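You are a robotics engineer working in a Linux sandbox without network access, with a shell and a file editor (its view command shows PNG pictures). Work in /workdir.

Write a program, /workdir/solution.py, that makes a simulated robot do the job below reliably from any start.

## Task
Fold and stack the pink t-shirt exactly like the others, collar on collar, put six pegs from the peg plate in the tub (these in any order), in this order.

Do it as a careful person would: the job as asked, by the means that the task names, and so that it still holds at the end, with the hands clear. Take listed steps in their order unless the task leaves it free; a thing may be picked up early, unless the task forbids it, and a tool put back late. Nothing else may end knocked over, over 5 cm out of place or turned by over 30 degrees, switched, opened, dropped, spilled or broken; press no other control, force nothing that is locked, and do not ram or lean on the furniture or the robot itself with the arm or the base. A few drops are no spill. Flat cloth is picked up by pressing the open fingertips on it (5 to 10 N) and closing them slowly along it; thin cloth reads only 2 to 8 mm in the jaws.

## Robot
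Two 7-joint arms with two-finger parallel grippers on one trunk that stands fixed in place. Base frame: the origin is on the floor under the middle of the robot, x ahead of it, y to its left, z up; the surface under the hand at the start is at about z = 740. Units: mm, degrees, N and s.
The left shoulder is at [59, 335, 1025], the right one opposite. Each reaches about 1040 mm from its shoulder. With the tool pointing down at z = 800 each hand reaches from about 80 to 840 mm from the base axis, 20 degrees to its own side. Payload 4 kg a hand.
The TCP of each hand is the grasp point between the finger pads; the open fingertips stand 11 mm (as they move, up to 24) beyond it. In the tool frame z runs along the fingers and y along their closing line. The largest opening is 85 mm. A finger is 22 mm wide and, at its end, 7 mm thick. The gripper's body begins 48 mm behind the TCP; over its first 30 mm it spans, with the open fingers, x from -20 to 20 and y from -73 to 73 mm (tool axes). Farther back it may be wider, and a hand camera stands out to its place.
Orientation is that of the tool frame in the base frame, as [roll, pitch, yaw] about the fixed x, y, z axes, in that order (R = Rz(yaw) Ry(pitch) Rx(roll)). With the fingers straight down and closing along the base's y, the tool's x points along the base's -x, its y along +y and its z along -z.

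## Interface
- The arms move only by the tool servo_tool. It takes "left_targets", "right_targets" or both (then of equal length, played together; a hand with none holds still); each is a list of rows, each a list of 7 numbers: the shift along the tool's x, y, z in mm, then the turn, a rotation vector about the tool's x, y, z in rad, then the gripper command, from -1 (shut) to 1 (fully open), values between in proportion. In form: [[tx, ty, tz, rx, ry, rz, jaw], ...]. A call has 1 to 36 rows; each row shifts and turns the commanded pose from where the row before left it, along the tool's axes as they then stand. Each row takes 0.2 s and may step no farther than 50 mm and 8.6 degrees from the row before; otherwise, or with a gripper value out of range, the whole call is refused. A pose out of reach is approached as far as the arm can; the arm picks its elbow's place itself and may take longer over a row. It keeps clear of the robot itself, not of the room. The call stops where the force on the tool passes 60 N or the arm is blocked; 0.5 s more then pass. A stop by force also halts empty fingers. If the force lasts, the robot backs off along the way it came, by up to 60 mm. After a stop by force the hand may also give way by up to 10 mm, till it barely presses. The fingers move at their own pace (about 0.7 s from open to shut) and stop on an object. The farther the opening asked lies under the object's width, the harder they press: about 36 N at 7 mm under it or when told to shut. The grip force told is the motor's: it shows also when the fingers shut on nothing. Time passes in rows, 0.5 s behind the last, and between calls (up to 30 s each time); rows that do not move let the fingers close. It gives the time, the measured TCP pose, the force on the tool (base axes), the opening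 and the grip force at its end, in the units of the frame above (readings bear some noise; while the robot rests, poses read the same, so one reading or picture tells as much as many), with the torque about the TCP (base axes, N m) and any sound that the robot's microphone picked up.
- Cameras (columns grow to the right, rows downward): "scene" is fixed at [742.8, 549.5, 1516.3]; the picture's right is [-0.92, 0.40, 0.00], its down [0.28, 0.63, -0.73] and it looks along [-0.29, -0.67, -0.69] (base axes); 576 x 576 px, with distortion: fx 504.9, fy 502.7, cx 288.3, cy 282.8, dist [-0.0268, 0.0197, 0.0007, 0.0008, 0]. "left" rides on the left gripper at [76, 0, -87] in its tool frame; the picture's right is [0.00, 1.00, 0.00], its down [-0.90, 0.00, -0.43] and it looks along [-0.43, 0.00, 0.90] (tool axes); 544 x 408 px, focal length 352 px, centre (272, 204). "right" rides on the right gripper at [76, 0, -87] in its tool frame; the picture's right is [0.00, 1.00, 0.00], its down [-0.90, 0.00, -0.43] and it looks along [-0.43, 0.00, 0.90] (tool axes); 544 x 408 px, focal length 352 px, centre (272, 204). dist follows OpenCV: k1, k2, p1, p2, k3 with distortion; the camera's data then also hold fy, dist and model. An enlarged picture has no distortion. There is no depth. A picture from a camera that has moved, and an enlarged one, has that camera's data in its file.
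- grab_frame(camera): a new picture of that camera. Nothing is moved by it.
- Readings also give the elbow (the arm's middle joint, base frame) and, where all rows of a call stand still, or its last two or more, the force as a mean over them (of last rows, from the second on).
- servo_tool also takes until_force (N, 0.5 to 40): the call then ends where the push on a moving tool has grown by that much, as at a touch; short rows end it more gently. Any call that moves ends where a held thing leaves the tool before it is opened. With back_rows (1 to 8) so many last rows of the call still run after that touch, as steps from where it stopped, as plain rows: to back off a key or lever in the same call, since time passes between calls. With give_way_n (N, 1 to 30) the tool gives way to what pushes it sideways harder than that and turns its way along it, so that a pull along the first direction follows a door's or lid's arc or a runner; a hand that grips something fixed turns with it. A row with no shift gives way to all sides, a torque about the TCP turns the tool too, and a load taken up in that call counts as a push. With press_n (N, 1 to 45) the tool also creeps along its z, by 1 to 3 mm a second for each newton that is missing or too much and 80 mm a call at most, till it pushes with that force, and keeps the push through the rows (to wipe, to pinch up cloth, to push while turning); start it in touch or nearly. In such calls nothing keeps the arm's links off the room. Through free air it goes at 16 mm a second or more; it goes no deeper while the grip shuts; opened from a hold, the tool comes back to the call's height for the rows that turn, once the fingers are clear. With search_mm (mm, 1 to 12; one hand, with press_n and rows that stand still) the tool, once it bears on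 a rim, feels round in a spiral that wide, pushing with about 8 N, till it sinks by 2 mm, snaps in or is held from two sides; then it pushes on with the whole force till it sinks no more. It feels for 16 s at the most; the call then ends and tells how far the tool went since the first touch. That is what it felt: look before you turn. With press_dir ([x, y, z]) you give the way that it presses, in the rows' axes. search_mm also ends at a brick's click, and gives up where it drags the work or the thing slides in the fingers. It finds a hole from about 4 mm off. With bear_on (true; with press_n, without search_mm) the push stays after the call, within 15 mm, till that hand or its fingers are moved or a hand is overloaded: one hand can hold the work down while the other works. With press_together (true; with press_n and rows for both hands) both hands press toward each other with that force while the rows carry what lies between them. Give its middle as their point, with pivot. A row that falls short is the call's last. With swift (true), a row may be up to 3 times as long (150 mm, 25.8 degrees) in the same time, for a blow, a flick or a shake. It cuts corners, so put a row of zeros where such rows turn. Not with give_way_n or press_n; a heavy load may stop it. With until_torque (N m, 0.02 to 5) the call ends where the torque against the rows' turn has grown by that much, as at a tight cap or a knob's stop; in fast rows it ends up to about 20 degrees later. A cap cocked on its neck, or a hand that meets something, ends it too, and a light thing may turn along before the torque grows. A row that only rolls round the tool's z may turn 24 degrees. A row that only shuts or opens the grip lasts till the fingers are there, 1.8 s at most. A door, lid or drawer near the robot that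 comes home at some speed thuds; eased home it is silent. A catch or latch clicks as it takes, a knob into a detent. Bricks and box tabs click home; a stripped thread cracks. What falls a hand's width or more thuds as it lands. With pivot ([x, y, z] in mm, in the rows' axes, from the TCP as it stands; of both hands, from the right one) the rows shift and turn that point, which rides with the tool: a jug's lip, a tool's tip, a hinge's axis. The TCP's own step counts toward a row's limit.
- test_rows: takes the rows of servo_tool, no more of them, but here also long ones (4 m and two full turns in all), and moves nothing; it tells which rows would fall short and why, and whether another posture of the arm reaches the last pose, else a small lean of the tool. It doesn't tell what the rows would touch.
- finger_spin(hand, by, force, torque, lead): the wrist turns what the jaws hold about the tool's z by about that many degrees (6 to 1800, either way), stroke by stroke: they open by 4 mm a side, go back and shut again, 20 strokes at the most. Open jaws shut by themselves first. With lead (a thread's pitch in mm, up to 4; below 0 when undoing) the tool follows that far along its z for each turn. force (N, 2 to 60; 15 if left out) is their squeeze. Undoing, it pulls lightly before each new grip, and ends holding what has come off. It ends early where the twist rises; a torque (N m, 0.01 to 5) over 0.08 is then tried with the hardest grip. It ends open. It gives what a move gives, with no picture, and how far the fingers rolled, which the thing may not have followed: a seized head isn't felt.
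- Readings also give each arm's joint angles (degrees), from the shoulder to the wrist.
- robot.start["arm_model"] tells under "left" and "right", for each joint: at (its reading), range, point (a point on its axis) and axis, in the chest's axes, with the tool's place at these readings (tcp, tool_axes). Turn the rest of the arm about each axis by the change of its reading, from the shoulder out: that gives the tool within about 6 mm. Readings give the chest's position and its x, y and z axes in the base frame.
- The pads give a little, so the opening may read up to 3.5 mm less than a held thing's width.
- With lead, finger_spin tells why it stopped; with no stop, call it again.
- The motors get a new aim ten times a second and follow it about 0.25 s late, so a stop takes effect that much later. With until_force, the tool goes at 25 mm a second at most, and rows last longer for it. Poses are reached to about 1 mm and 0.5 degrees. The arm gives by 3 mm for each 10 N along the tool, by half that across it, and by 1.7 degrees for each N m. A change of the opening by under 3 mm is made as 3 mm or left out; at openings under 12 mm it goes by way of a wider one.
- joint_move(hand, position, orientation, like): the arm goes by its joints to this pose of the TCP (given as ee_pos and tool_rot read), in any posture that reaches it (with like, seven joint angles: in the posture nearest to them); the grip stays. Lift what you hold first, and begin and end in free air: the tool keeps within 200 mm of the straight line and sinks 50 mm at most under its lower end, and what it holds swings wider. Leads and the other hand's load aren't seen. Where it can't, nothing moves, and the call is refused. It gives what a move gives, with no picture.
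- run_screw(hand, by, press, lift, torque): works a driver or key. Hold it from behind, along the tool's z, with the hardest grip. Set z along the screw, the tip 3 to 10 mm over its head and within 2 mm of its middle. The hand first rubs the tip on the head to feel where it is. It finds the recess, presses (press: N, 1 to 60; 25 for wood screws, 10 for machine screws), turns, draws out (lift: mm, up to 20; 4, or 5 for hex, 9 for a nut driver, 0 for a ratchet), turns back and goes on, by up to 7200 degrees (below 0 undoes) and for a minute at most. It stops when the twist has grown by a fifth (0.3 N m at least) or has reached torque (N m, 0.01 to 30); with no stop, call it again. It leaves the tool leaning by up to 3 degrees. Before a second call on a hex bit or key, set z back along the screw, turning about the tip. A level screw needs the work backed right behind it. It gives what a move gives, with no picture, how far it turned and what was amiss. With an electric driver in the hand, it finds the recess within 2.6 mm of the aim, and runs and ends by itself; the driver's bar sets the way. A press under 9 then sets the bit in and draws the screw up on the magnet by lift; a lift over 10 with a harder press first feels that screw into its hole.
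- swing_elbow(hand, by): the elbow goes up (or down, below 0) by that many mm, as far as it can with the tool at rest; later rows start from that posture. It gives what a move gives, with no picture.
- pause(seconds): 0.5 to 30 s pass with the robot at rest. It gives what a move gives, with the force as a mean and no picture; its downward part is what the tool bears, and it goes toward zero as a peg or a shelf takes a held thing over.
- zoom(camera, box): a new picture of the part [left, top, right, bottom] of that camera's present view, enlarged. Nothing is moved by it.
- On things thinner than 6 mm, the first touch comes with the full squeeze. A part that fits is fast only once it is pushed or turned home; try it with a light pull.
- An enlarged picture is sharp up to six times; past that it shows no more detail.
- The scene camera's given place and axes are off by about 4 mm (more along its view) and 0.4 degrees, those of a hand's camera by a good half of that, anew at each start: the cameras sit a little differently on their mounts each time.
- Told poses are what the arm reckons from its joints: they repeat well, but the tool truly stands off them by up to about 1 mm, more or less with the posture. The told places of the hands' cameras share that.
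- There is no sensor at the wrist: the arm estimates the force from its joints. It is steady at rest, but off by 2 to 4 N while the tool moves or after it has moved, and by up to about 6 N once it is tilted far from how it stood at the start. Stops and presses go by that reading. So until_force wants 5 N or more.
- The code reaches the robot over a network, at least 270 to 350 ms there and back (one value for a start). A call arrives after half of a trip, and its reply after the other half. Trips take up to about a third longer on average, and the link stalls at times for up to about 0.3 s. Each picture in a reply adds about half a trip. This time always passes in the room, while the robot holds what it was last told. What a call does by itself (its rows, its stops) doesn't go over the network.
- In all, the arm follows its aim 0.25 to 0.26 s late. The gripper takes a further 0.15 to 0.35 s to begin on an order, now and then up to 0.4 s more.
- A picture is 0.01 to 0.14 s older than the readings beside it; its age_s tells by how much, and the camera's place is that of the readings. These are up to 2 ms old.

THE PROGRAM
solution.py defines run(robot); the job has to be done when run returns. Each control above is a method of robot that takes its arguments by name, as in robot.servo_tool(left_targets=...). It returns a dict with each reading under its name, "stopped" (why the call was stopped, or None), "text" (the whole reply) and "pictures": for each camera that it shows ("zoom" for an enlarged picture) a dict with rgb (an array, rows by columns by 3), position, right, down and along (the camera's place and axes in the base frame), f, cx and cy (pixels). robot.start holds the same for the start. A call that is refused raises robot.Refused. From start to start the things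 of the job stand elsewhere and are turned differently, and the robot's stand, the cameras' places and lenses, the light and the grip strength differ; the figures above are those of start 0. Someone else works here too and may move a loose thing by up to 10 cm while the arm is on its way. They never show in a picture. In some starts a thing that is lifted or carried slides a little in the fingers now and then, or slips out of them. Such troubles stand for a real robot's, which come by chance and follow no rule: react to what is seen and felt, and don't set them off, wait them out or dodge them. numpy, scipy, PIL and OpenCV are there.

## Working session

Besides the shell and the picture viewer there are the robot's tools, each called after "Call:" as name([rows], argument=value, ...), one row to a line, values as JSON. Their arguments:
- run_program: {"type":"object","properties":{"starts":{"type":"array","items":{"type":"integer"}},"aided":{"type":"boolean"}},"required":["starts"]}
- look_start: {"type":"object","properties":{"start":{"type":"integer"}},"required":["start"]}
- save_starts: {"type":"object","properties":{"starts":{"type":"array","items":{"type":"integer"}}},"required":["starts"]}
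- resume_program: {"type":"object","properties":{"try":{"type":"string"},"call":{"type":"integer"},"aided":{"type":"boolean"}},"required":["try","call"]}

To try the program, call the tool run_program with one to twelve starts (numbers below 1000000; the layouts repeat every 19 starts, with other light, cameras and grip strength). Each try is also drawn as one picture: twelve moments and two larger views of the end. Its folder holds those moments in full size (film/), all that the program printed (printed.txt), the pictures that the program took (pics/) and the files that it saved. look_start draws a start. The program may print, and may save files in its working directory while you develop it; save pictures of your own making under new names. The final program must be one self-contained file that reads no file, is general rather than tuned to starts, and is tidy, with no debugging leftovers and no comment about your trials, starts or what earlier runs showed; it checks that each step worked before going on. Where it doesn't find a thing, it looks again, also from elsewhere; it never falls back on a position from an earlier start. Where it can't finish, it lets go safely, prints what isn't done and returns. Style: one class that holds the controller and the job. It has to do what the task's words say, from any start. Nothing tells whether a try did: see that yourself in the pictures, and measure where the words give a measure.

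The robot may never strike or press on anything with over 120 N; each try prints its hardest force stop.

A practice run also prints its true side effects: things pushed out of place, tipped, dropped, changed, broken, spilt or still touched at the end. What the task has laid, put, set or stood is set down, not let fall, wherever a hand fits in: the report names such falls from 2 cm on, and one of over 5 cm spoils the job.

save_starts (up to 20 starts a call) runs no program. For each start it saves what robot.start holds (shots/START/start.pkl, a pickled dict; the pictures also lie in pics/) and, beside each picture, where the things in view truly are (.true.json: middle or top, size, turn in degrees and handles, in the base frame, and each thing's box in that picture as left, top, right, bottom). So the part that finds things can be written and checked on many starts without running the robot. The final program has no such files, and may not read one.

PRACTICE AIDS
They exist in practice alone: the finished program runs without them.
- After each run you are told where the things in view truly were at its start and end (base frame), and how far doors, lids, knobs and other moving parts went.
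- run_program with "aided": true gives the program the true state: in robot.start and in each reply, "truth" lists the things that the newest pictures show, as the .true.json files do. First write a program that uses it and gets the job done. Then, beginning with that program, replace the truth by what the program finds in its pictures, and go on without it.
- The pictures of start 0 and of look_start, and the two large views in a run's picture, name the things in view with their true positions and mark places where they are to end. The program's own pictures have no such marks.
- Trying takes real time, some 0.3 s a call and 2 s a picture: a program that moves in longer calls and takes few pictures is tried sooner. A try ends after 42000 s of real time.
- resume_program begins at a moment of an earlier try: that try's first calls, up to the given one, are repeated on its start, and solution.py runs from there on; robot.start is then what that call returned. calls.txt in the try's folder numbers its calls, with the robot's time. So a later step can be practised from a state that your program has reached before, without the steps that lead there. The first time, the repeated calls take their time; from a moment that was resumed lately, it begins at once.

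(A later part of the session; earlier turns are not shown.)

```bash
cd /workdir && ls && cat solution.py && wc -l src/*.py
```

```text
__pycache__
build.sh
core.py
dev.py
devjob.py
devlib.py
exp1.py
exp2.py
fake.py
job.py
mont.py
om.py
pics
runs
see.py
shots
solution.py
src
start0
tmp
vis.py
import sys
sys.path.insert(0,'/workdir')
from devjob import *
S=[dict(),dict(scomb=35,sk=50),dict(slean=45,sz=18,sop=28,sk=10)]
H=[dict(),dict(hlean=35,hz=16,hop=28)]
F=[dict(),dict(fc=0)]
OVER=[(260,260,0),(255,190,0),(190,172,0),(100,105,.5),(40,52,.9),(0,14,1)]
PLAIN=[(200,274,0),(200,209,0),(150,144,.4),(60,64,.8),(0,14,1)]
P=lambda p,t:[(a,b,c*t) for a,b,c in p]
T=[dict(),dict(tpath=P(OVER,0),tcomb=0),dict(tpath=P(OVER,45)),dict(tpath=P(PLAIN,0),tcomb=0,tdepth=8,top=40),dict(tpath=P(OVER,45),tdepth=8,top=40,tcomb=0)]
V={0:(0,0,0,0),1:(1,1,1,2),2:(2,0,0,1),3:(2,1,1,4),4:(1,0,1,1),5:(0,1,0,3),6:(2,0,0,2),8:(1,0,0,0),10:(2,1,1,3),11:(1,1,0,4),15:(0,0,1,2),16:(2,1,0,0)}
def K(s):
    a,b,c,e=V[s%19]; return {**S[a],**H[b],**F[c],**T[e]}
def go(d):
    d.survey(); d.log('plan',d.plan,d.folder,'pile',d.pile); d.do_shirt(); d.peek(np.r_[d.pile[:2],790])
run=guard(go,K)
  116 src/a_head.py
  104 src/b_see.py
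  235 src/c_arm.py
  306 src/d_job.py
  110 src/e_pegs.py
  871 total
```

```bash
cd /workdir && cat src/a_head.py src/b_see.py
```

```text
"""Folds the pink t-shirt, stacks it on the pile of folded shirts, then puts the six pegs in the tub.

The shirt is drawn out of its heap, spread by its sleeves, turned over by its hem so that it lies
flat on its front, folded in from both sides, folded in half, and laid on the pile collar up.
Lengths are in mm and angles in degrees, in the robot's base frame.
"""
import cv2
import numpy as np
from scipy import ndimage
from scipy.optimize import least_squares
from scipy.spatial import cKDTree
from scipy.spatial.transform import Rotation

HANDS = ("left", "right")
SIDE = {"left": 1, "right": -1}
SHOULDER = {"left": np.array([59.0, 335.0, 1025.0]), "right": np.array([59.0, -335.0, 1025.0])}
UPPER_ARM, FOREARM, WRIST_TO_TCP, TCP_TO_TIP = 421.0, 314.0, 310.0, 24.2

TABLE = 740.0
HEAP_TOP = TABLE + 111
PILE_TOP, PILE_WIDTH, PILE_LENGTH = TABLE + 46, 189.0, 229.0
TUB_FLOOR, TUB_RIM, TUB_RADIUS = TABLE + 4, TABLE + 75, 58.0
PEGS, PEG_FOOT, PEG_HEIGHT = 6, TABLE + 4, 16.0

# Half the outline of the flat shirt: u across from its middle, v down from the collar.
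HALF_SHIRT = np.array([(0, 13), (51, 0), (62, 13), (135, 44), (247, 114), (198, 195), (162, 185), (162, 437), (0, 437)], float)
SHIRT_LENGTH, SHIRT_WIDTH = 437.0, 324.0

EMPTY = 1.2  # jaws that read less than this hold nothing
MAP_ORIGIN, MAP_CELL, MAP_SHAPE = np.array([60.0, -1500.0]), 4.0, (290, 750)


class Mishap(Exception):
    """A step did not come out as it should."""


# ---------------------------------------------------------------- plane geometry

def unit(degrees):
    return np.stack([np.cos(np.radians(degrees)), np.sin(np.radians(degrees))], -1)


def bearing(vector):
    return float(np.degrees(np.arctan2(vector[1], vector[0])))


def wrap(degrees, period=360.0):
    return (degrees + period / 2) % period - period / 2


def norm(vectors):
    return np.linalg.norm(vectors, axis=-1)


def place(frame, points):
    """A frame is (x, y, bearing of v); its points are (u, v), with u a quarter turn clockwise from v."""
    return frame[:2] + np.asarray(points, float) @ unit(frame[2] - np.array([90, 0]))


def local(frame, points):
    return (np.asarray(points, float) - frame[:2]) @ unit(frame[2] - np.array([90, 0])).T


def heading(frame, way):
    return bearing(place(frame, way) - frame[:2])


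def resample(ring, step):
    ring = np.vstack([ring, ring[:1]])
    way = np.r_[0, np.cumsum(norm(np.diff(ring, axis=0)))]
    at = np.arange(0, way[-1], step)
    return np.c_[np.interp(at, way, ring[:, 0]), np.interp(at, way, ring[:, 1])]


def area(ring):
    return cv2.contourArea(ring.astype(np.float32))


def middle(ring):
    moments = cv2.moments(ring.astype(np.float32))
    return np.array([moments["m10"], moments["m01"]]) / moments["m00"]


def box(ring):
    """The smallest rectangle round a ring: middle, width, length and bearing of the length."""
    centre, (a, b), angle = cv2.minAreaRect(ring.astype(np.float32))
    return np.array(centre), min(a, b), max(a, b), angle if a > b else angle + 90


def corner(ring, way, among=None):
    """The ring's farthest point along `way`, and the unit vector from there into the ring."""
    tip = (ring if among is None else ring[among])[np.argmax((ring if among is None else ring[among]) @ way)]
    inward = ring[norm(ring - tip) < 35].mean(0) - tip
    return tip, inward / max(norm(inward), 1e-6)


def register(model, ring, frame):
    """Moves the frame till its model points lie on the ring. Also gives each point's distance from it."""
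    tree = cKDTree(ring)
    for scale in (15.0, 3.0):
        fit = least_squares(lambda d: tree.query(place(frame + d - 100, model))[0], np.full(3, 100.0),
                            loss="cauchy", f_scale=scale, diff_step=0.004, x_scale=[1, 1, 0.3], max_nfev=25)
        frame = frame + fit.x - 100
    return frame, tree.query(place(frame, model))[0]


SHIRT = resample(np.vstack([HALF_SHIRT, HALF_SHIRT[::-1] * [-1, 1]]), 8.0)


def fit_shirt(ring):
    tree = cKDTree(ring)
    frames = [np.r_[middle(ring) - middle(SHIRT)[1] * unit(turn), turn] for turn in range(0, 360, 10)]
    frames.sort(key=lambda frame: np.minimum(tree.query(place(frame, SHIRT))[0], 40).mean())
    return min((register(SHIRT, ring, frame) for frame in frames[:2]), key=lambda fit: np.minimum(fit[1], 40).mean())


# ---------------------------------------------------------------- pictures

def ground(picture, pixels, z):
    """Where the rays through these pixels (column, row) meet the level z."""
    flat = (np.asarray(pixels, float) + 0.5 - [picture["cx"], picture["cy"]]) / picture["f"]
    rays = flat[:, :1] * picture["right"] + flat[:, 1:] * picture["down"] + picture["along"]
    eye = np.asarray(picture["position"], float)
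    return eye[:2] + rays[:, :2] * ((z - eye[2]) / np.minimum(rays[:, 2], -0.05))[:, None]


def sample(picture, layer, points, z):
    """The values of a per-pixel layer at a grid of places (x, y) on the level z; 0 outside the picture."""
    rays = np.dstack([points, np.full(points.shape[:2], z)]) - picture["position"]
    scale = picture["f"] / np.maximum(rays @ picture["along"], 1e-3)
    columns = np.clip(rays @ picture["right"] * scale + picture["cx"] - 0.5, -9, 9999).astype(np.float32)
    rows = np.clip(rays @ picture["down"] * scale + picture["cy"] - 0.5, -9, 9999).astype(np.float32)
    return cv2.remap(layer.astype(np.float32), columns, rows, cv2.INTER_LINEAR)


def colours(picture):
    """Masks of the colours that matter, with the camera's cast judged from the blue table."""
    rgb = cv2.GaussianBlur(picture["rgb"].astype(np.float32), (0, 0), 0.7)
    red, green, blue = np.moveaxis(np.log(rgb + 4), -1, 0)
    warm, purple = red - blue, red + blue - 2 * green
    if (warm < -0.25).mean() > 0.05:
        purple = purple - np.clip(np.median(purple[warm < -0.25]), -0.12, 0.06)
    lit = rgb.max(-1) > 45
    masks = {
        "table": (warm < -0.15) & (np.abs(purple) < 0.085),
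        "pink": (purple > 0.28) & (red - green < 0.95) & (red - green > 0.16) & (blue - green > -0.12),
        "cyan": (warm < -0.06) & (purple < -0.075) & lit,
        "brown": (warm > 0.3) & (purple < 0.28),
        "yellow": (warm > 0.2) & (purple < -0.05 - 0.3 * warm) & lit,
        "white": (warm > -0.13) & (warm < 0.33) & (np.abs(purple) < 0.13) & (rgb.max(-1) > 70),
    }
    return {name: mask if name == "yellow" else ndimage.binary_opening(mask) for name, mask in masks.items()}


def outlines(picture, mask, z):
    """The blobs of a mask as (outline on the level z, whether it is wholly in the picture), largest first."""
    found = []
    for pixels in cv2.findContours(mask.astype(np.uint8), cv2.RETR_EXTERNAL, cv2.CHAIN_APPROX_NONE)[0]:
        if cv2.contourArea(pixels) >= 40:
            pixels = pixels[:, 0]
            whole = pixels.min() > 2 and (pixels.max(0) < np.array(mask.shape[::-1]) - 3).all()
            smooth = ndimage.gaussian_filter1d(pixels.astype(float), 1.2, axis=0, mode="wrap")
            found.append((resample(ground(picture, smooth, z), 1.0), bool(whole)))
    return sorted(found, key=lambda blob: -area(blob[0]))


def find_pink(picture, z):
    blobs = outlines(picture, colours(picture)["pink"], z)
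    return blobs[0] if blobs and area(blobs[0][0]) > 6000 else (None, False)


def find_pile(picture):
    """The frame of the top shirt (its middle, with v toward the collar), and whether all of it is in view."""
    cyan = colours(picture)["cyan"]
    for ring, whole in outlines(picture, cyan, PILE_TOP - 5):
        centre, width, length, along = box(ring)
        if area(ring) < 9000 or length > 1.25 * PILE_LENGTH:
            continue
        grid = np.stack(np.meshgrid(np.arange(-60, 61, 2.0), np.arange(25, 96, 2.0)), -1)
        shade = cv2.GaussianBlur(np.log(picture["rgb"][..., 1] + 4.0), (0, 0), 1.0)
        creases = []
        for end in (grid, -grid):
            points = place(np.r_[centre, along], end)
            inside = ndimage.binary_erosion(sample(picture, cyan, points, PILE_TOP) > 0.5, iterations=6, border_value=1)
            lines = np.abs(ndimage.gaussian_laplace(sample(picture, shade, points, PILE_TOP), 2.0))
            creases.append((lines * inside).sum() / (inside.sum() + 1))
        frame = np.r_[centre, wrap(along + (180 if creases[1] > creases[0] else 0))]
        return frame, whole and area(ring) > 0.75 * PILE_WIDTH * PILE_LENGTH
    return None, False


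def find_tub(picture):
    """The middle of the tub's rim: a circle that is white just inside and not just outside."""
    steps = np.arange(-600, 601, 2.0)
    grid = np.stack(np.meshgrid(steps, steps, indexing="ij"), -1) + np.asarray(picture["position"][:2])
    white = sample(picture, colours(picture)["white"], grid, TUB_RIM)
    radii = 2 * np.hypot(*np.mgrid[-36:37, -36:37]) - TUB_RADIUS
    inner, outer = (radii > -7) & (radii < 0), (radii > 1) & (radii < 8)
    score = cv2.filter2D(white, -1, (inner / inner.sum() - outer / outer.sum()).astype(np.float32))
    best = np.unravel_index(np.argmax(score), score.shape)
    if score[best] < 0.53:
        return None
    return grid[(score > 0.9 * score[best]) & (norm(grid - grid[best]) < 12)].mean(0)


def find_pegs(picture):
    """Yellow things of a peg's size, each as a frame with v along it."""
    pegs = []
    for ring, whole in outlines(picture, colours(picture)["yellow"], PEG_FOOT + 0.6 * PEG_HEIGHT):
        hull = resample(cv2.convexHull(ring.astype(np.float32))[:, 0].astype(float), 1.0)
        if not whole or len(hull) < 130:
            continue
        moments = cv2.moments(hull.astype(np.float32))
        frame = np.r_[middle(hull), bearing((moments["mu20"] - moments["mu02"], 2 * moments["mu11"])) / 2]
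        u, v = local(frame, hull).T
        if 62 < np.ptp(v) < 92 and 11 < np.ptp(u) < 38:
            pegs.append(np.r_[place(frame, (0, (v.min() + v.max()) / 2)), frame[2]])
    return pegs
```

```bash
cd /workdir && cat src/c_arm.py src/e_pegs.py devjob.py
```

```text
# ---------------------------------------------------------------- poses
# A pose is (x, y, z of the TCP, azimuth of the tool's x, lean x, lean y, opening). The lean tells by how
# many degrees, and to which side, the fingers point away from straight down.

def tool_axes(poses):
    c, s = np.cos(np.radians(poses[..., 3])), np.sin(np.radians(poses[..., 3]))
    zero = np.zeros_like(c)
    upright = np.stack([c, s, zero, s, -c, zero, zero, zero, zero - 1], -1).reshape(*c.shape, 3, 3)
    return Rotation.from_rotvec(np.stack([poses[..., 5], -poses[..., 4], zero], -1), degrees=True).as_matrix() @ upright


def poses_at(points, az, leans, opening, offsets):
    """The poses that put the tool's points `offsets` at `points`, one for each lean."""
    poses = np.zeros((len(leans), 7))
    poses[:, 3], poses[:, 4:6], poses[:, 6] = az, leans, opening
    poses[:, :3] = points - (tool_axes(poses) @ np.asarray(offsets, float)[..., None])[..., 0]
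    return poses


def strain(hand, poses):
    """How far (mm or degrees) poses lie outside the arm's comfortable range; 0 inside."""
    fingers = tool_axes(poses)[..., 2]
    arm = poses[..., :3] - WRIST_TO_TCP * fingers - SHOULDER[hand]
    span = np.clip(norm(arm), 275, 712)[..., None]
    line = arm / norm(arm)[..., None]
    up = [0, 0, 1] - line[..., 2:] * line
    along = (span ** 2 + FOREARM ** 2 - UPPER_ARM ** 2) / (2 * span)
    forearm = (along * line - np.sqrt(FOREARM ** 2 - along ** 2) * up / (norm(up)[..., None] + 1e-9)) / FOREARM
    bend = np.degrees(np.arccos(np.clip((forearm * fingers).sum(-1), -1, 1)))
    return np.abs(norm(arm) - span[..., 0]) + np.maximum(bend - 106, 0) + np.maximum(110 - arm[..., 0], 0)


def outward(hand, point):
    return bearing(np.asarray(point[:2]) - SHOULDER[hand][:2])


def finger_length(opening):
    """How far the fingertips stand beyond the TCP."""
    return TCP_TO_TIP - 57.15 * (1 - np.sqrt(1 - (opening / 114.3 - 0.103) ** 2))


def shifted(pose, by=(0, 0, 0), opening=None):
    return np.r_[pose[:3] + by, pose[3:6], pose[6] if opening is None else opening]


def servo_rows(path):
    rows = []
    for a, b in zip(path, path[1:]):
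        axes = tool_axes(a)
        turn = Rotation.from_matrix(axes.T @ tool_axes(b)).as_rotvec()
        rows.append(np.r_[axes.T @ (b[:3] - a[:3]), turn, np.clip(b[6] / 42.5 - 1, -1, 1)].tolist())
    return rows


LEANS = np.stack(np.meshgrid(np.arange(-100, 101, 4.0), np.arange(-100, 101, 4.0)), -1).reshape(-1, 2)


class Job:
    """Controls the two arms and does the job."""

    def __init__(self, robot):
        self.robot = robot
        self.now = robot.start
        self.aim = {}
        for hand in HANDS:
            roll = self.now[hand + "_joint angles"][6]
            self.aim[hand] = self.measured(hand, outward(hand, self.now[hand + "_ee_pos"]) - SIDE[hand] * roll)
        self.holding = set()
        self.cells = MAP_ORIGIN + MAP_CELL * np.stack(np.mgrid[:MAP_SHAPE[0], :MAP_SHAPE[1]], -1)
        self.bare = np.zeros(MAP_SHAPE, bool)
        self.low = np.zeros(MAP_SHAPE, bool)
        self.views = []
        self.plan = self.pile = self.frame = self.ring = None

    # ------------------------------------------------------------ moving

    def measured(self, hand, near_az):
        axes = Rotation.from_euler("xyz", self.now[hand + "_tool_rot"], degrees=True).as_matrix()
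        fingers = axes[:, 2]
        lean = unit(bearing(fingers)) * bearing((-fingers[2], norm(fingers[:2])))
        upright = Rotation.from_rotvec([-lean[1], lean[0], 0.0], degrees=True).as_matrix() @ axes
        az = near_az + wrap(bearing(upright[:, 0]) - near_az)
        return np.r_[self.now[hand + "_ee_pos"], az, lean, self.now[hand + "_opening"]]

    def tip(self, hand):
        return self.aim[hand][:3] + TCP_TO_TIP * tool_axes(self.aim[hand])[:, 2]

    def pose(self, hand, point, az=None, opening=None, lean=(0, 0), offset=(0, 0, TCP_TO_TIP), rather=None):
        """The pose with the fingertips at a point, as near to the wished lean as the arm allows.

        `rather` is the bearing along which the lean had best give way."""
        az = self.aim[hand][3] if az is None else az
        opening = self.aim[hand][6] if opening is None else opening
        options = poses_at(point, az, LEANS + lean, opening, offset)
        cost = 20 * strain(hand, options) + norm(LEANS) + 1e3 * (norm(LEANS + lean) > 105)
        if rather is not None:
            cost += 3 * np.abs(LEANS @ unit(rather + 90))
        return options[np.argmin(cost)]

    def raised(self, hand, pose, height):
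        """A pose that much higher, leaning more if the arm needs it."""
        return self.pose(hand, pose[:3] + (0, 0, height), pose[3], pose[6], pose[4:6], (0, 0, 0))

    def best_hand(self, *points):
        """The hand that reaches all the points with the least lean."""
        def effort(hand):
            return max(norm(self.pose(hand, point)[4:6]) + 0.01 * norm(point - SHOULDER[hand]) for point in map(np.array, points))
        return min(HANDS, key=effort)

    def move(self, routes, step=48.0, **options):
        """Takes the hands through their waypoints together; a waypoint is a pose or (pose, step).

        Returns False if the touch asked for in the options ended the move."""
        routes = {hand: route if isinstance(route, list) else [route] for hand, route in routes.items()}
        paths = {hand: [self.aim[hand]] for hand in routes}
        for k in range(max(map(len, routes.values()))):
            goals, count = {}, 1
            for hand, route in routes.items():
                goal = route[min(k, len(route) - 1)]
                goals[hand], pace = goal if isinstance(goal, tuple) else (goal, step)
                change = goals[hand] - paths[hand][-1]
                turn = abs(change[3]) + norm(change[4:6])
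                count = max(count, norm(change[:3]) / pace, turn / (24 if step > 50 else 8))
            for hand, goal in goals.items():
                part = np.linspace(paths[hand][-1], goal, int(np.ceil(count - 1e-6)) + 1)[1:]
                part[:, 6] = goal[6]
                paths[hand].extend(part)
        count = len(paths[next(iter(paths))]) - 1
        for first in range(0, count, 36):
            parts = {hand: np.array(path[first:first + 37]) for hand, path in paths.items()}
            rows = {hand + "_targets": servo_rows(part) for hand, part in parts.items()}
            self.now = self.robot.servo_tool(**rows, **options, **({"swift": True} if step > 50 else {}))
            stopped = self.now["stopped"]
            short = any("out of reach" in key for key in self.now)
            reached = int(np.argmin(sum(norm(part[:, :3] - self.now[hand + "_ee_pos"]) for hand, part in parts.items())))
            for hand, part in parts.items():
                self.aim[hand] = part[reached if stopped else -1].copy()
                if stopped or short:
                    self.aim[hand][:6] = self.measured(hand, self.aim[hand][3])[:6]
            if any(self.now[hand + "_opening"] < EMPTY for hand in self.holding):
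                raise Mishap("it slipped out of the fingers")
            if stopped and "held thing" in stopped:
                return self.move({hand: path[min(first + reached + 1, count):] for hand, path in paths.items()}, step, **options)
            if stopped and "until_force" in options:
                return False
            if stopped:
                raise Mishap("the arm met something")
        if any(norm(self.aim[hand][:3] - path[-1][:3]) > 25 for hand, path in paths.items()):
            raise Mishap("a place was out of reach")
        return True

    def swing(self, hand, pose):
        """Goes to a pose by the joints, into the posture with the elbow up and the wrist unwound."""
        axes = tool_axes(pose)
        out = outward(hand, pose[:3] - WRIST_TO_TCP * axes[:, 2])
        like = [-SIDE[hand] * out, 15, 0, 80, 0, 80, float(np.clip(-SIDE[hand] * (pose[3] - out), -170, 170))]
        try:
            self.now = self.robot.joint_move(hand=hand, position=pose[:3].tolist(), like=like,
                                             orientation=Rotation.from_matrix(axes).as_euler("xyz", degrees=True).tolist())
            self.aim[hand][:6] = self.measured(hand, pose[3])[:6] if self.now["stopped"] else pose[:6]
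        except self.robot.Refused:
            self.move({hand: pose}, 140)

    def straighten(self, hand):
        """The elbow sinks to one side over many moves, which uses up the joints' range."""
        joints = self.now[hand + "_joint angles"]
        if max(abs(joints[2]), abs(joints[4])) > 55:
            self.swing(hand, self.aim[hand].copy())

    def parked(self, hand, clear_of):
        """A pose high up on the hand's own side, well away from a place."""
        y = SIDE[hand] * max(260, SIDE[hand] * clear_of[1] + 500)
        return self.pose(hand, (440, y, 1130), 0, 85, (20, 0))

    def alone(self, hand, pose, place_of_work):
        """Takes one empty hand to a pose and the other out of its way."""
        other = HANDS[hand == "left"]
        goals = {hand: pose, other: self.parked(other, place_of_work)}
        self.move({h: [self.raised(h, self.aim[h], np.clip(920 - self.aim[h][2], 0, 200)), goal] for h, goal in goals.items()}, 140)

    # ------------------------------------------------------------ looking

    def picture(self, hand):
        return self.robot.grab_frame(camera=hand)["pictures"][hand]

    def view(self, hand, point, distance, opening=85):
        """Looks down on a point, which comes to lie a little above the open fingers in the picture."""
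        sight = np.array([76.0, 0.0, -87.0]) + distance * np.array([-0.35, 0.0, 0.937])
        self.alone(hand, self.pose(hand, point, 0, opening, (25, 0), sight), point)
        for each in HANDS:
            self.straighten(each)
        return self.picture(hand)

    def chart(self, picture):
        """Enters in the map where a picture shows bare table, and where nothing but flat wooden things."""
        masks = colours(picture)
        self.views.append(picture)
        self.bare |= sample(picture, masks["table"], self.cells, TABLE) > 0.5
        self.low |= sample(picture, masks["table"] | masks["brown"], self.cells, TABLE) > 0.5
        labels, _ = ndimage.label(ndimage.binary_opening(self.bare, iterations=2))
        if labels.any():
            self.table = labels == 1 + np.argmax(np.bincount(labels.ravel())[1:])
        before = (self.cells[..., 0] < np.percentile(self.cells[self.table][:, 0], 2) + 12)
        self.room = MAP_CELL * (ndimage.distance_transform_edt(self.table) - ndimage.distance_transform_edt(~self.table))
        self.tip_room = MAP_CELL * ndimage.distance_transform_edt(self.table | before)
        self.hand_room = MAP_CELL * ndimage.distance_transform_edt(ndimage.binary_closing(self.low, iterations=2) | before)

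    @staticmethod
    def lookup(layer, points):
        cells = np.clip(np.rint((points[..., :2] - MAP_ORIGIN) / MAP_CELL).astype(int), 0, np.array(MAP_SHAPE) - 1)
        return layer[cells[..., 0], cells[..., 1]]

    def sweep(self):
        """Pictures from high up all along the table, keeping well inside the part of it seen so far."""
        for hand, way in (("right", -1), ("left", 1)):
            y = 250.0 * way
            for _ in range(4):
                self.alone(hand, self.pose(hand, (490, y, 1290), 0, 85, (37, 0)), (490, y))
                picture = self.picture(hand)
                self.chart(picture)
                yield picture
                farther = min(way * y + 300, (way * self.cells[self.table][:, 1]).max() - 280, 760)
                if farther < way * y + 80:
                    break
                y = way * farther

    def search(self, find, what):
        """What `find` makes of the first picture that shows the thing."""
        for pictures in (self.views[::-1], self.sweep()):
            for picture in pictures:
                found = find(picture)
                if found is not None:
                    return found
        raise Mishap(f"{what} was not found")

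    # ------------------------------------------------------------ pegs

    def see_tub(self, guess):
        for _ in range(3):
            if guess is None:
                guess = self.search(find_tub, "the tub")
            point = np.r_[guess, TUB_RIM]
            picture = self.view(self.best_hand(point), point, 520)
            guess = find_tub(picture)
            if guess is not None:
                return guess, picture
            self.views.clear()
        raise Mishap("the tub was not found")

    def loose_pegs(self, picture, tub):
        return [peg for peg in find_pegs(picture) if TUB_RADIUS + 8 < norm(peg[:2] - tub) < 520]

    def peg_pose(self, hand, peg, height, opening):
        out = outward(hand, peg)
        az = out + wrap(peg[2] - out, 180)
        return self.pose(hand, np.r_[peg[:2], PEG_FOOT + height], az, opening, rather=az)

    def take_peg(self, hand, peg, tub):
        """Hovers over the peg till it lies still under the fingers, then grips it across its middle."""
        for _ in range(4):
            hover = self.peg_pose(hand, peg, 125, 31)
            self.move({hand: [shifted(self.aim[hand], (0, 0, max(0, hover[2] - self.aim[hand][2]))), hover]}, 100)
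            seen = self.loose_pegs(self.picture(hand), tub)
            if not seen:
                raise Mishap("a peg is not where it was")
            nearest = min(seen, key=lambda other: norm(other[:2] - peg[:2]))
            peg, off = nearest, norm(nearest[:2] - peg[:2])
            if off < 14:
                break
        grip = self.peg_pose(hand, peg, 4, 31)
        self.log("peg", peg, off)
        self.move({hand: shifted(grip, (0, 0, 26))})
        if not self.move({hand: grip}, 12, until_force=10) and self.tip(hand)[2] > PEG_FOOT + 10:
            self.move({hand: shifted(grip, (0, 0, 120))})
            raise Mishap("the fingers landed on something beside a peg")
        self.move({hand: shifted(self.aim[hand], opening=11)})
        self.move({hand: shifted(self.aim[hand], (0, 0, 125))}, 35)
        if self.now[hand + "_opening"] < 7:
            raise Mishap("a peg was missed")
        self.holding = {hand}

    def put_peg(self, hand, tub, count):
        """Lowers the held peg into the tub, where pegs lie in crossed layers of two. Gives the tub's place."""
        layer, side = divmod(min(count, PEGS - 1), 2)
        width, tilt = self.now[hand + "_opening"], self.aim[hand][4:6] @ unit(self.aim[hand][3])
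        az = outward(hand, tub) + (35 if layer % 2 else -35)
        for _ in range(4):
            self.move({hand: self.pose(hand, np.r_[tub, TUB_RIM + 80], az, lean=tilt * unit(az))})
            seen = find_tub(self.picture(hand))
            if seen is None:
                self.move({hand: self.pose(hand, np.r_[tub - 30 * unit(az), TUB_RIM + 260], az)})
                seen = find_tub(self.picture(hand))
            if seen is None:
                raise Mishap("the tub is not where it was")
            tub, off = seen, norm(seen - tub)
            if off < 20:
                break
        spot = tub + (20 * side - 10) * unit(az + 90)
        height = max(TUB_FLOOR + layer * PEG_HEIGHT + 5, TUB_RIM - 58)
        down = self.pose(hand, np.r_[spot, height], az, lean=tilt * unit(az))
        self.log("tub", tub, off, "layer", layer)
        self.move({hand: [shifted(down, (0, 0, TUB_RIM + 20 - height)), shifted(down, (0, 0, 28))]}, 35)
        self.move({hand: down}, 10, until_force=6)
        self.holding = set()
        opened = shifted(self.aim[hand], opening=width + 7)
        self.move({hand: [opened, opened, (shifted(opened, (0, 0, 25)), 12), shifted(opened, (0, 0, 130))]})
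        return tub

    def do_pegs(self):
        tub, picture = self.see_tub(None)
        pegs = self.search(lambda picture: self.loose_pegs(picture, tub) or None, "the peg plate")
        row = np.mean(pegs, 0)[:2]
        count = 0
        for _ in range(PEGS + 1):
            hand = self.best_hand(np.r_[row, PEG_FOOT], np.r_[tub, TUB_FLOOR])
            pegs = self.loose_pegs(self.view(hand, np.r_[row, PEG_FOOT], 520), tub)
            self.log("pegs", len(pegs), hand)
            if not pegs:
                break
            row = np.mean(pegs, 0)[:2]
            for peg in sorted(pegs, key=lambda peg: (peg[:2] - row) @ unit(pegs[0][2] + 90)):
                try:
                    self.take_peg(hand, peg, tub)
                    tub = self.put_peg(hand, tub, count)
                    count += 1
                except Mishap as mishap:
                    self.log("MISHAP", mishap)
                    self.holding = set()
                    break
        self.see_tub(tub)

    # ------------------------------------------------------------ the job

    def run(self):
        self.survey()
        for name, step in (("the pink shirt", self.do_shirt), ("the pegs", self.do_pegs)):
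            try:
                step()
            except Mishap as mishap:
                print(f"Not done: {name} ({mishap})")
                self.let_go({hand: np.zeros(2) for hand in HANDS})


def run(robot):
    Job(robot).run()
import os,re,time,pickle,traceback,sys,numpy as np,cv2
from job import *
import job
K0=dict(span=400,sk=21,sz=12,slean=0,scomb=0,sop=40,hturn=90,hk=0,hv=0,hz=12,hlean=0,hop=40,fu=28,fc=35,fv=45,fcomb=25,
 tdepth=15,top=50,tbias=0,tend=22,tpath=[(200,274,0),(200,209,0),(150,144,18),(60,64,36),(0,14,45)],tcomb=25,trel=35,pgrip=0)
class Spy:
    def __init__(s,robot,d): s.r=robot; s.d=d; s.Refused=robot.Refused; s.start=robot.start
    def __getattr__(s,n):
        def call(**k):
            try: r=getattr(s.r,n)(**k)
            except s.Refused as e: s.d.log('REFUSED',n,str(e)[:200]); raise
            s.d.after(n,k,r); return r
        return call
def stage():
    f=sys._getframe(); names=[]
    while f:
        if f.f_code.co_filename.endswith('job.py') and 'devjob' not in f.f_code.co_filename: names.append(f.f_code.co_name)
        f=f.f_back
    return [n for n in names[::-1] if n not in('run','do_shirt','move','picture','view_patch','view','<listcomp>','<dictcomp>')]
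class Dev(Job):
    def __init__(s,robot,K=None):
        s.t0=time.time(); s.f=open('log.txt','a'); s.start=int(re.search(r'start(\d+)',os.getcwd()).group(1)); s.np=0; s.nc=0; s.K=dict(K0,**(K or {})); s.truth={}; s.raw=robot
        Job.__init__(s,Spy(robot,s))
    def log(s,*a):
        def fm(x):
            if isinstance(x,dict): return '{'+' '.join(k[0]+fm(v) for k,v in x.items())+'}'
            if isinstance(x,(list,tuple,np.ndarray)): return '['+' '.join(map(fm,x))+']'
            if isinstance(x,(float,np.floating)): return f'{x:.2f}' if abs(x)<1.5 else f'{x:.0f}'
            return str(x)
        print('>',*map(fm,a),file=s.f,flush=True)
    def after(s,n,k,l):
        s.nc+=1; st=stage(); i=lambda v:' '.join(str(int(round(x))) for x in v)
        for t in l.get('truth') or []: s.truth[t['name']]=t
        if n in('grab_frame','zoom'):
            p=next(iter(l['pictures'].values())); name=f'p{s.np:02d}_{st[0] if st else "dev"}'; s.np+=1
            pickle.dump({'pic':p,'truth':l.get('truth'),'plan':s.plan,'pile':s.pile,'frame':s.frame,'stage':st},open(name+'.pkl','wb'))
            t=s.truth.get('pink t-shirt'); print(f'{s.nc:3d} PIC',name,('C '+', '.join(i(c) for c in t['own_corners']+[t['neck'],t['centre']])+f" top{t['top_z']:.0f} open{t['lies_open']}") if t and 'peg' not in name else '',file=s.f,flush=True); return
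        msg=[(l['stopped'] or '')[:100]]+[k[:12]+':'+str(v)[:140] for k,v in l.items() if 'out of reach' in k or 'sound' in k]
        hs=[h for h in HANDS if h+'_targets' in k or k.get('hand')==h] or HANDS
        print(f"{s.nc:3d} {time.time()-s.t0:4.0f} t{l['time_s']:5.1f} {n[:2]} {'.'.join(x[:9] for x in st):20}",*(f"|{h[0]} {i(l[h+'_ee_pos'])} F {i(l[h+'_contact_force'])} o{l[h+'_opening']:.1f} J {i(l[h+'_joint angles'][::2])}" for h in hs),*msg,file=s.f,flush=True)
    def peek(s,X,half=170):
        from vis import project
        p=s.raw.start['pictures']['scene']; c=project(p,np.array(X,float)); r=half*p['f']/norm(np.array(X)-p['position'])
        if np.isfinite(c).all():
            c=np.clip(c,r,575-r); s.robot.zoom(camera='scene',box=[int(v) for v in (c[0]-r,c[1]-r,c[0]+r,c[1]+r)])
    def move(s,routes,*a,**k):
        r=Job.move(s,routes,*a,**k); st=stage()
        if st==['stack'] and s.holding and norm(s.tip(next(iter(routes)))[:2]-s.pile[:2])<200: 
            t=s.tip(next(iter(routes))); s.peek(np.r_[(t[:2]+s.pile[:2])/2,(t[2]+790)/2],200)
        return r
def guard(fn,K=lambda start:{},cls=Dev):
    def run(robot):
        d=cls(robot); d.K.update(K(d.start)); d.log('K',{})
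        print(K(d.start),file=d.f)
        try: fn(d)
        except Exception: print(traceback.format_exc(),file=d.f,flush=True); print('EXC')
    return run
```

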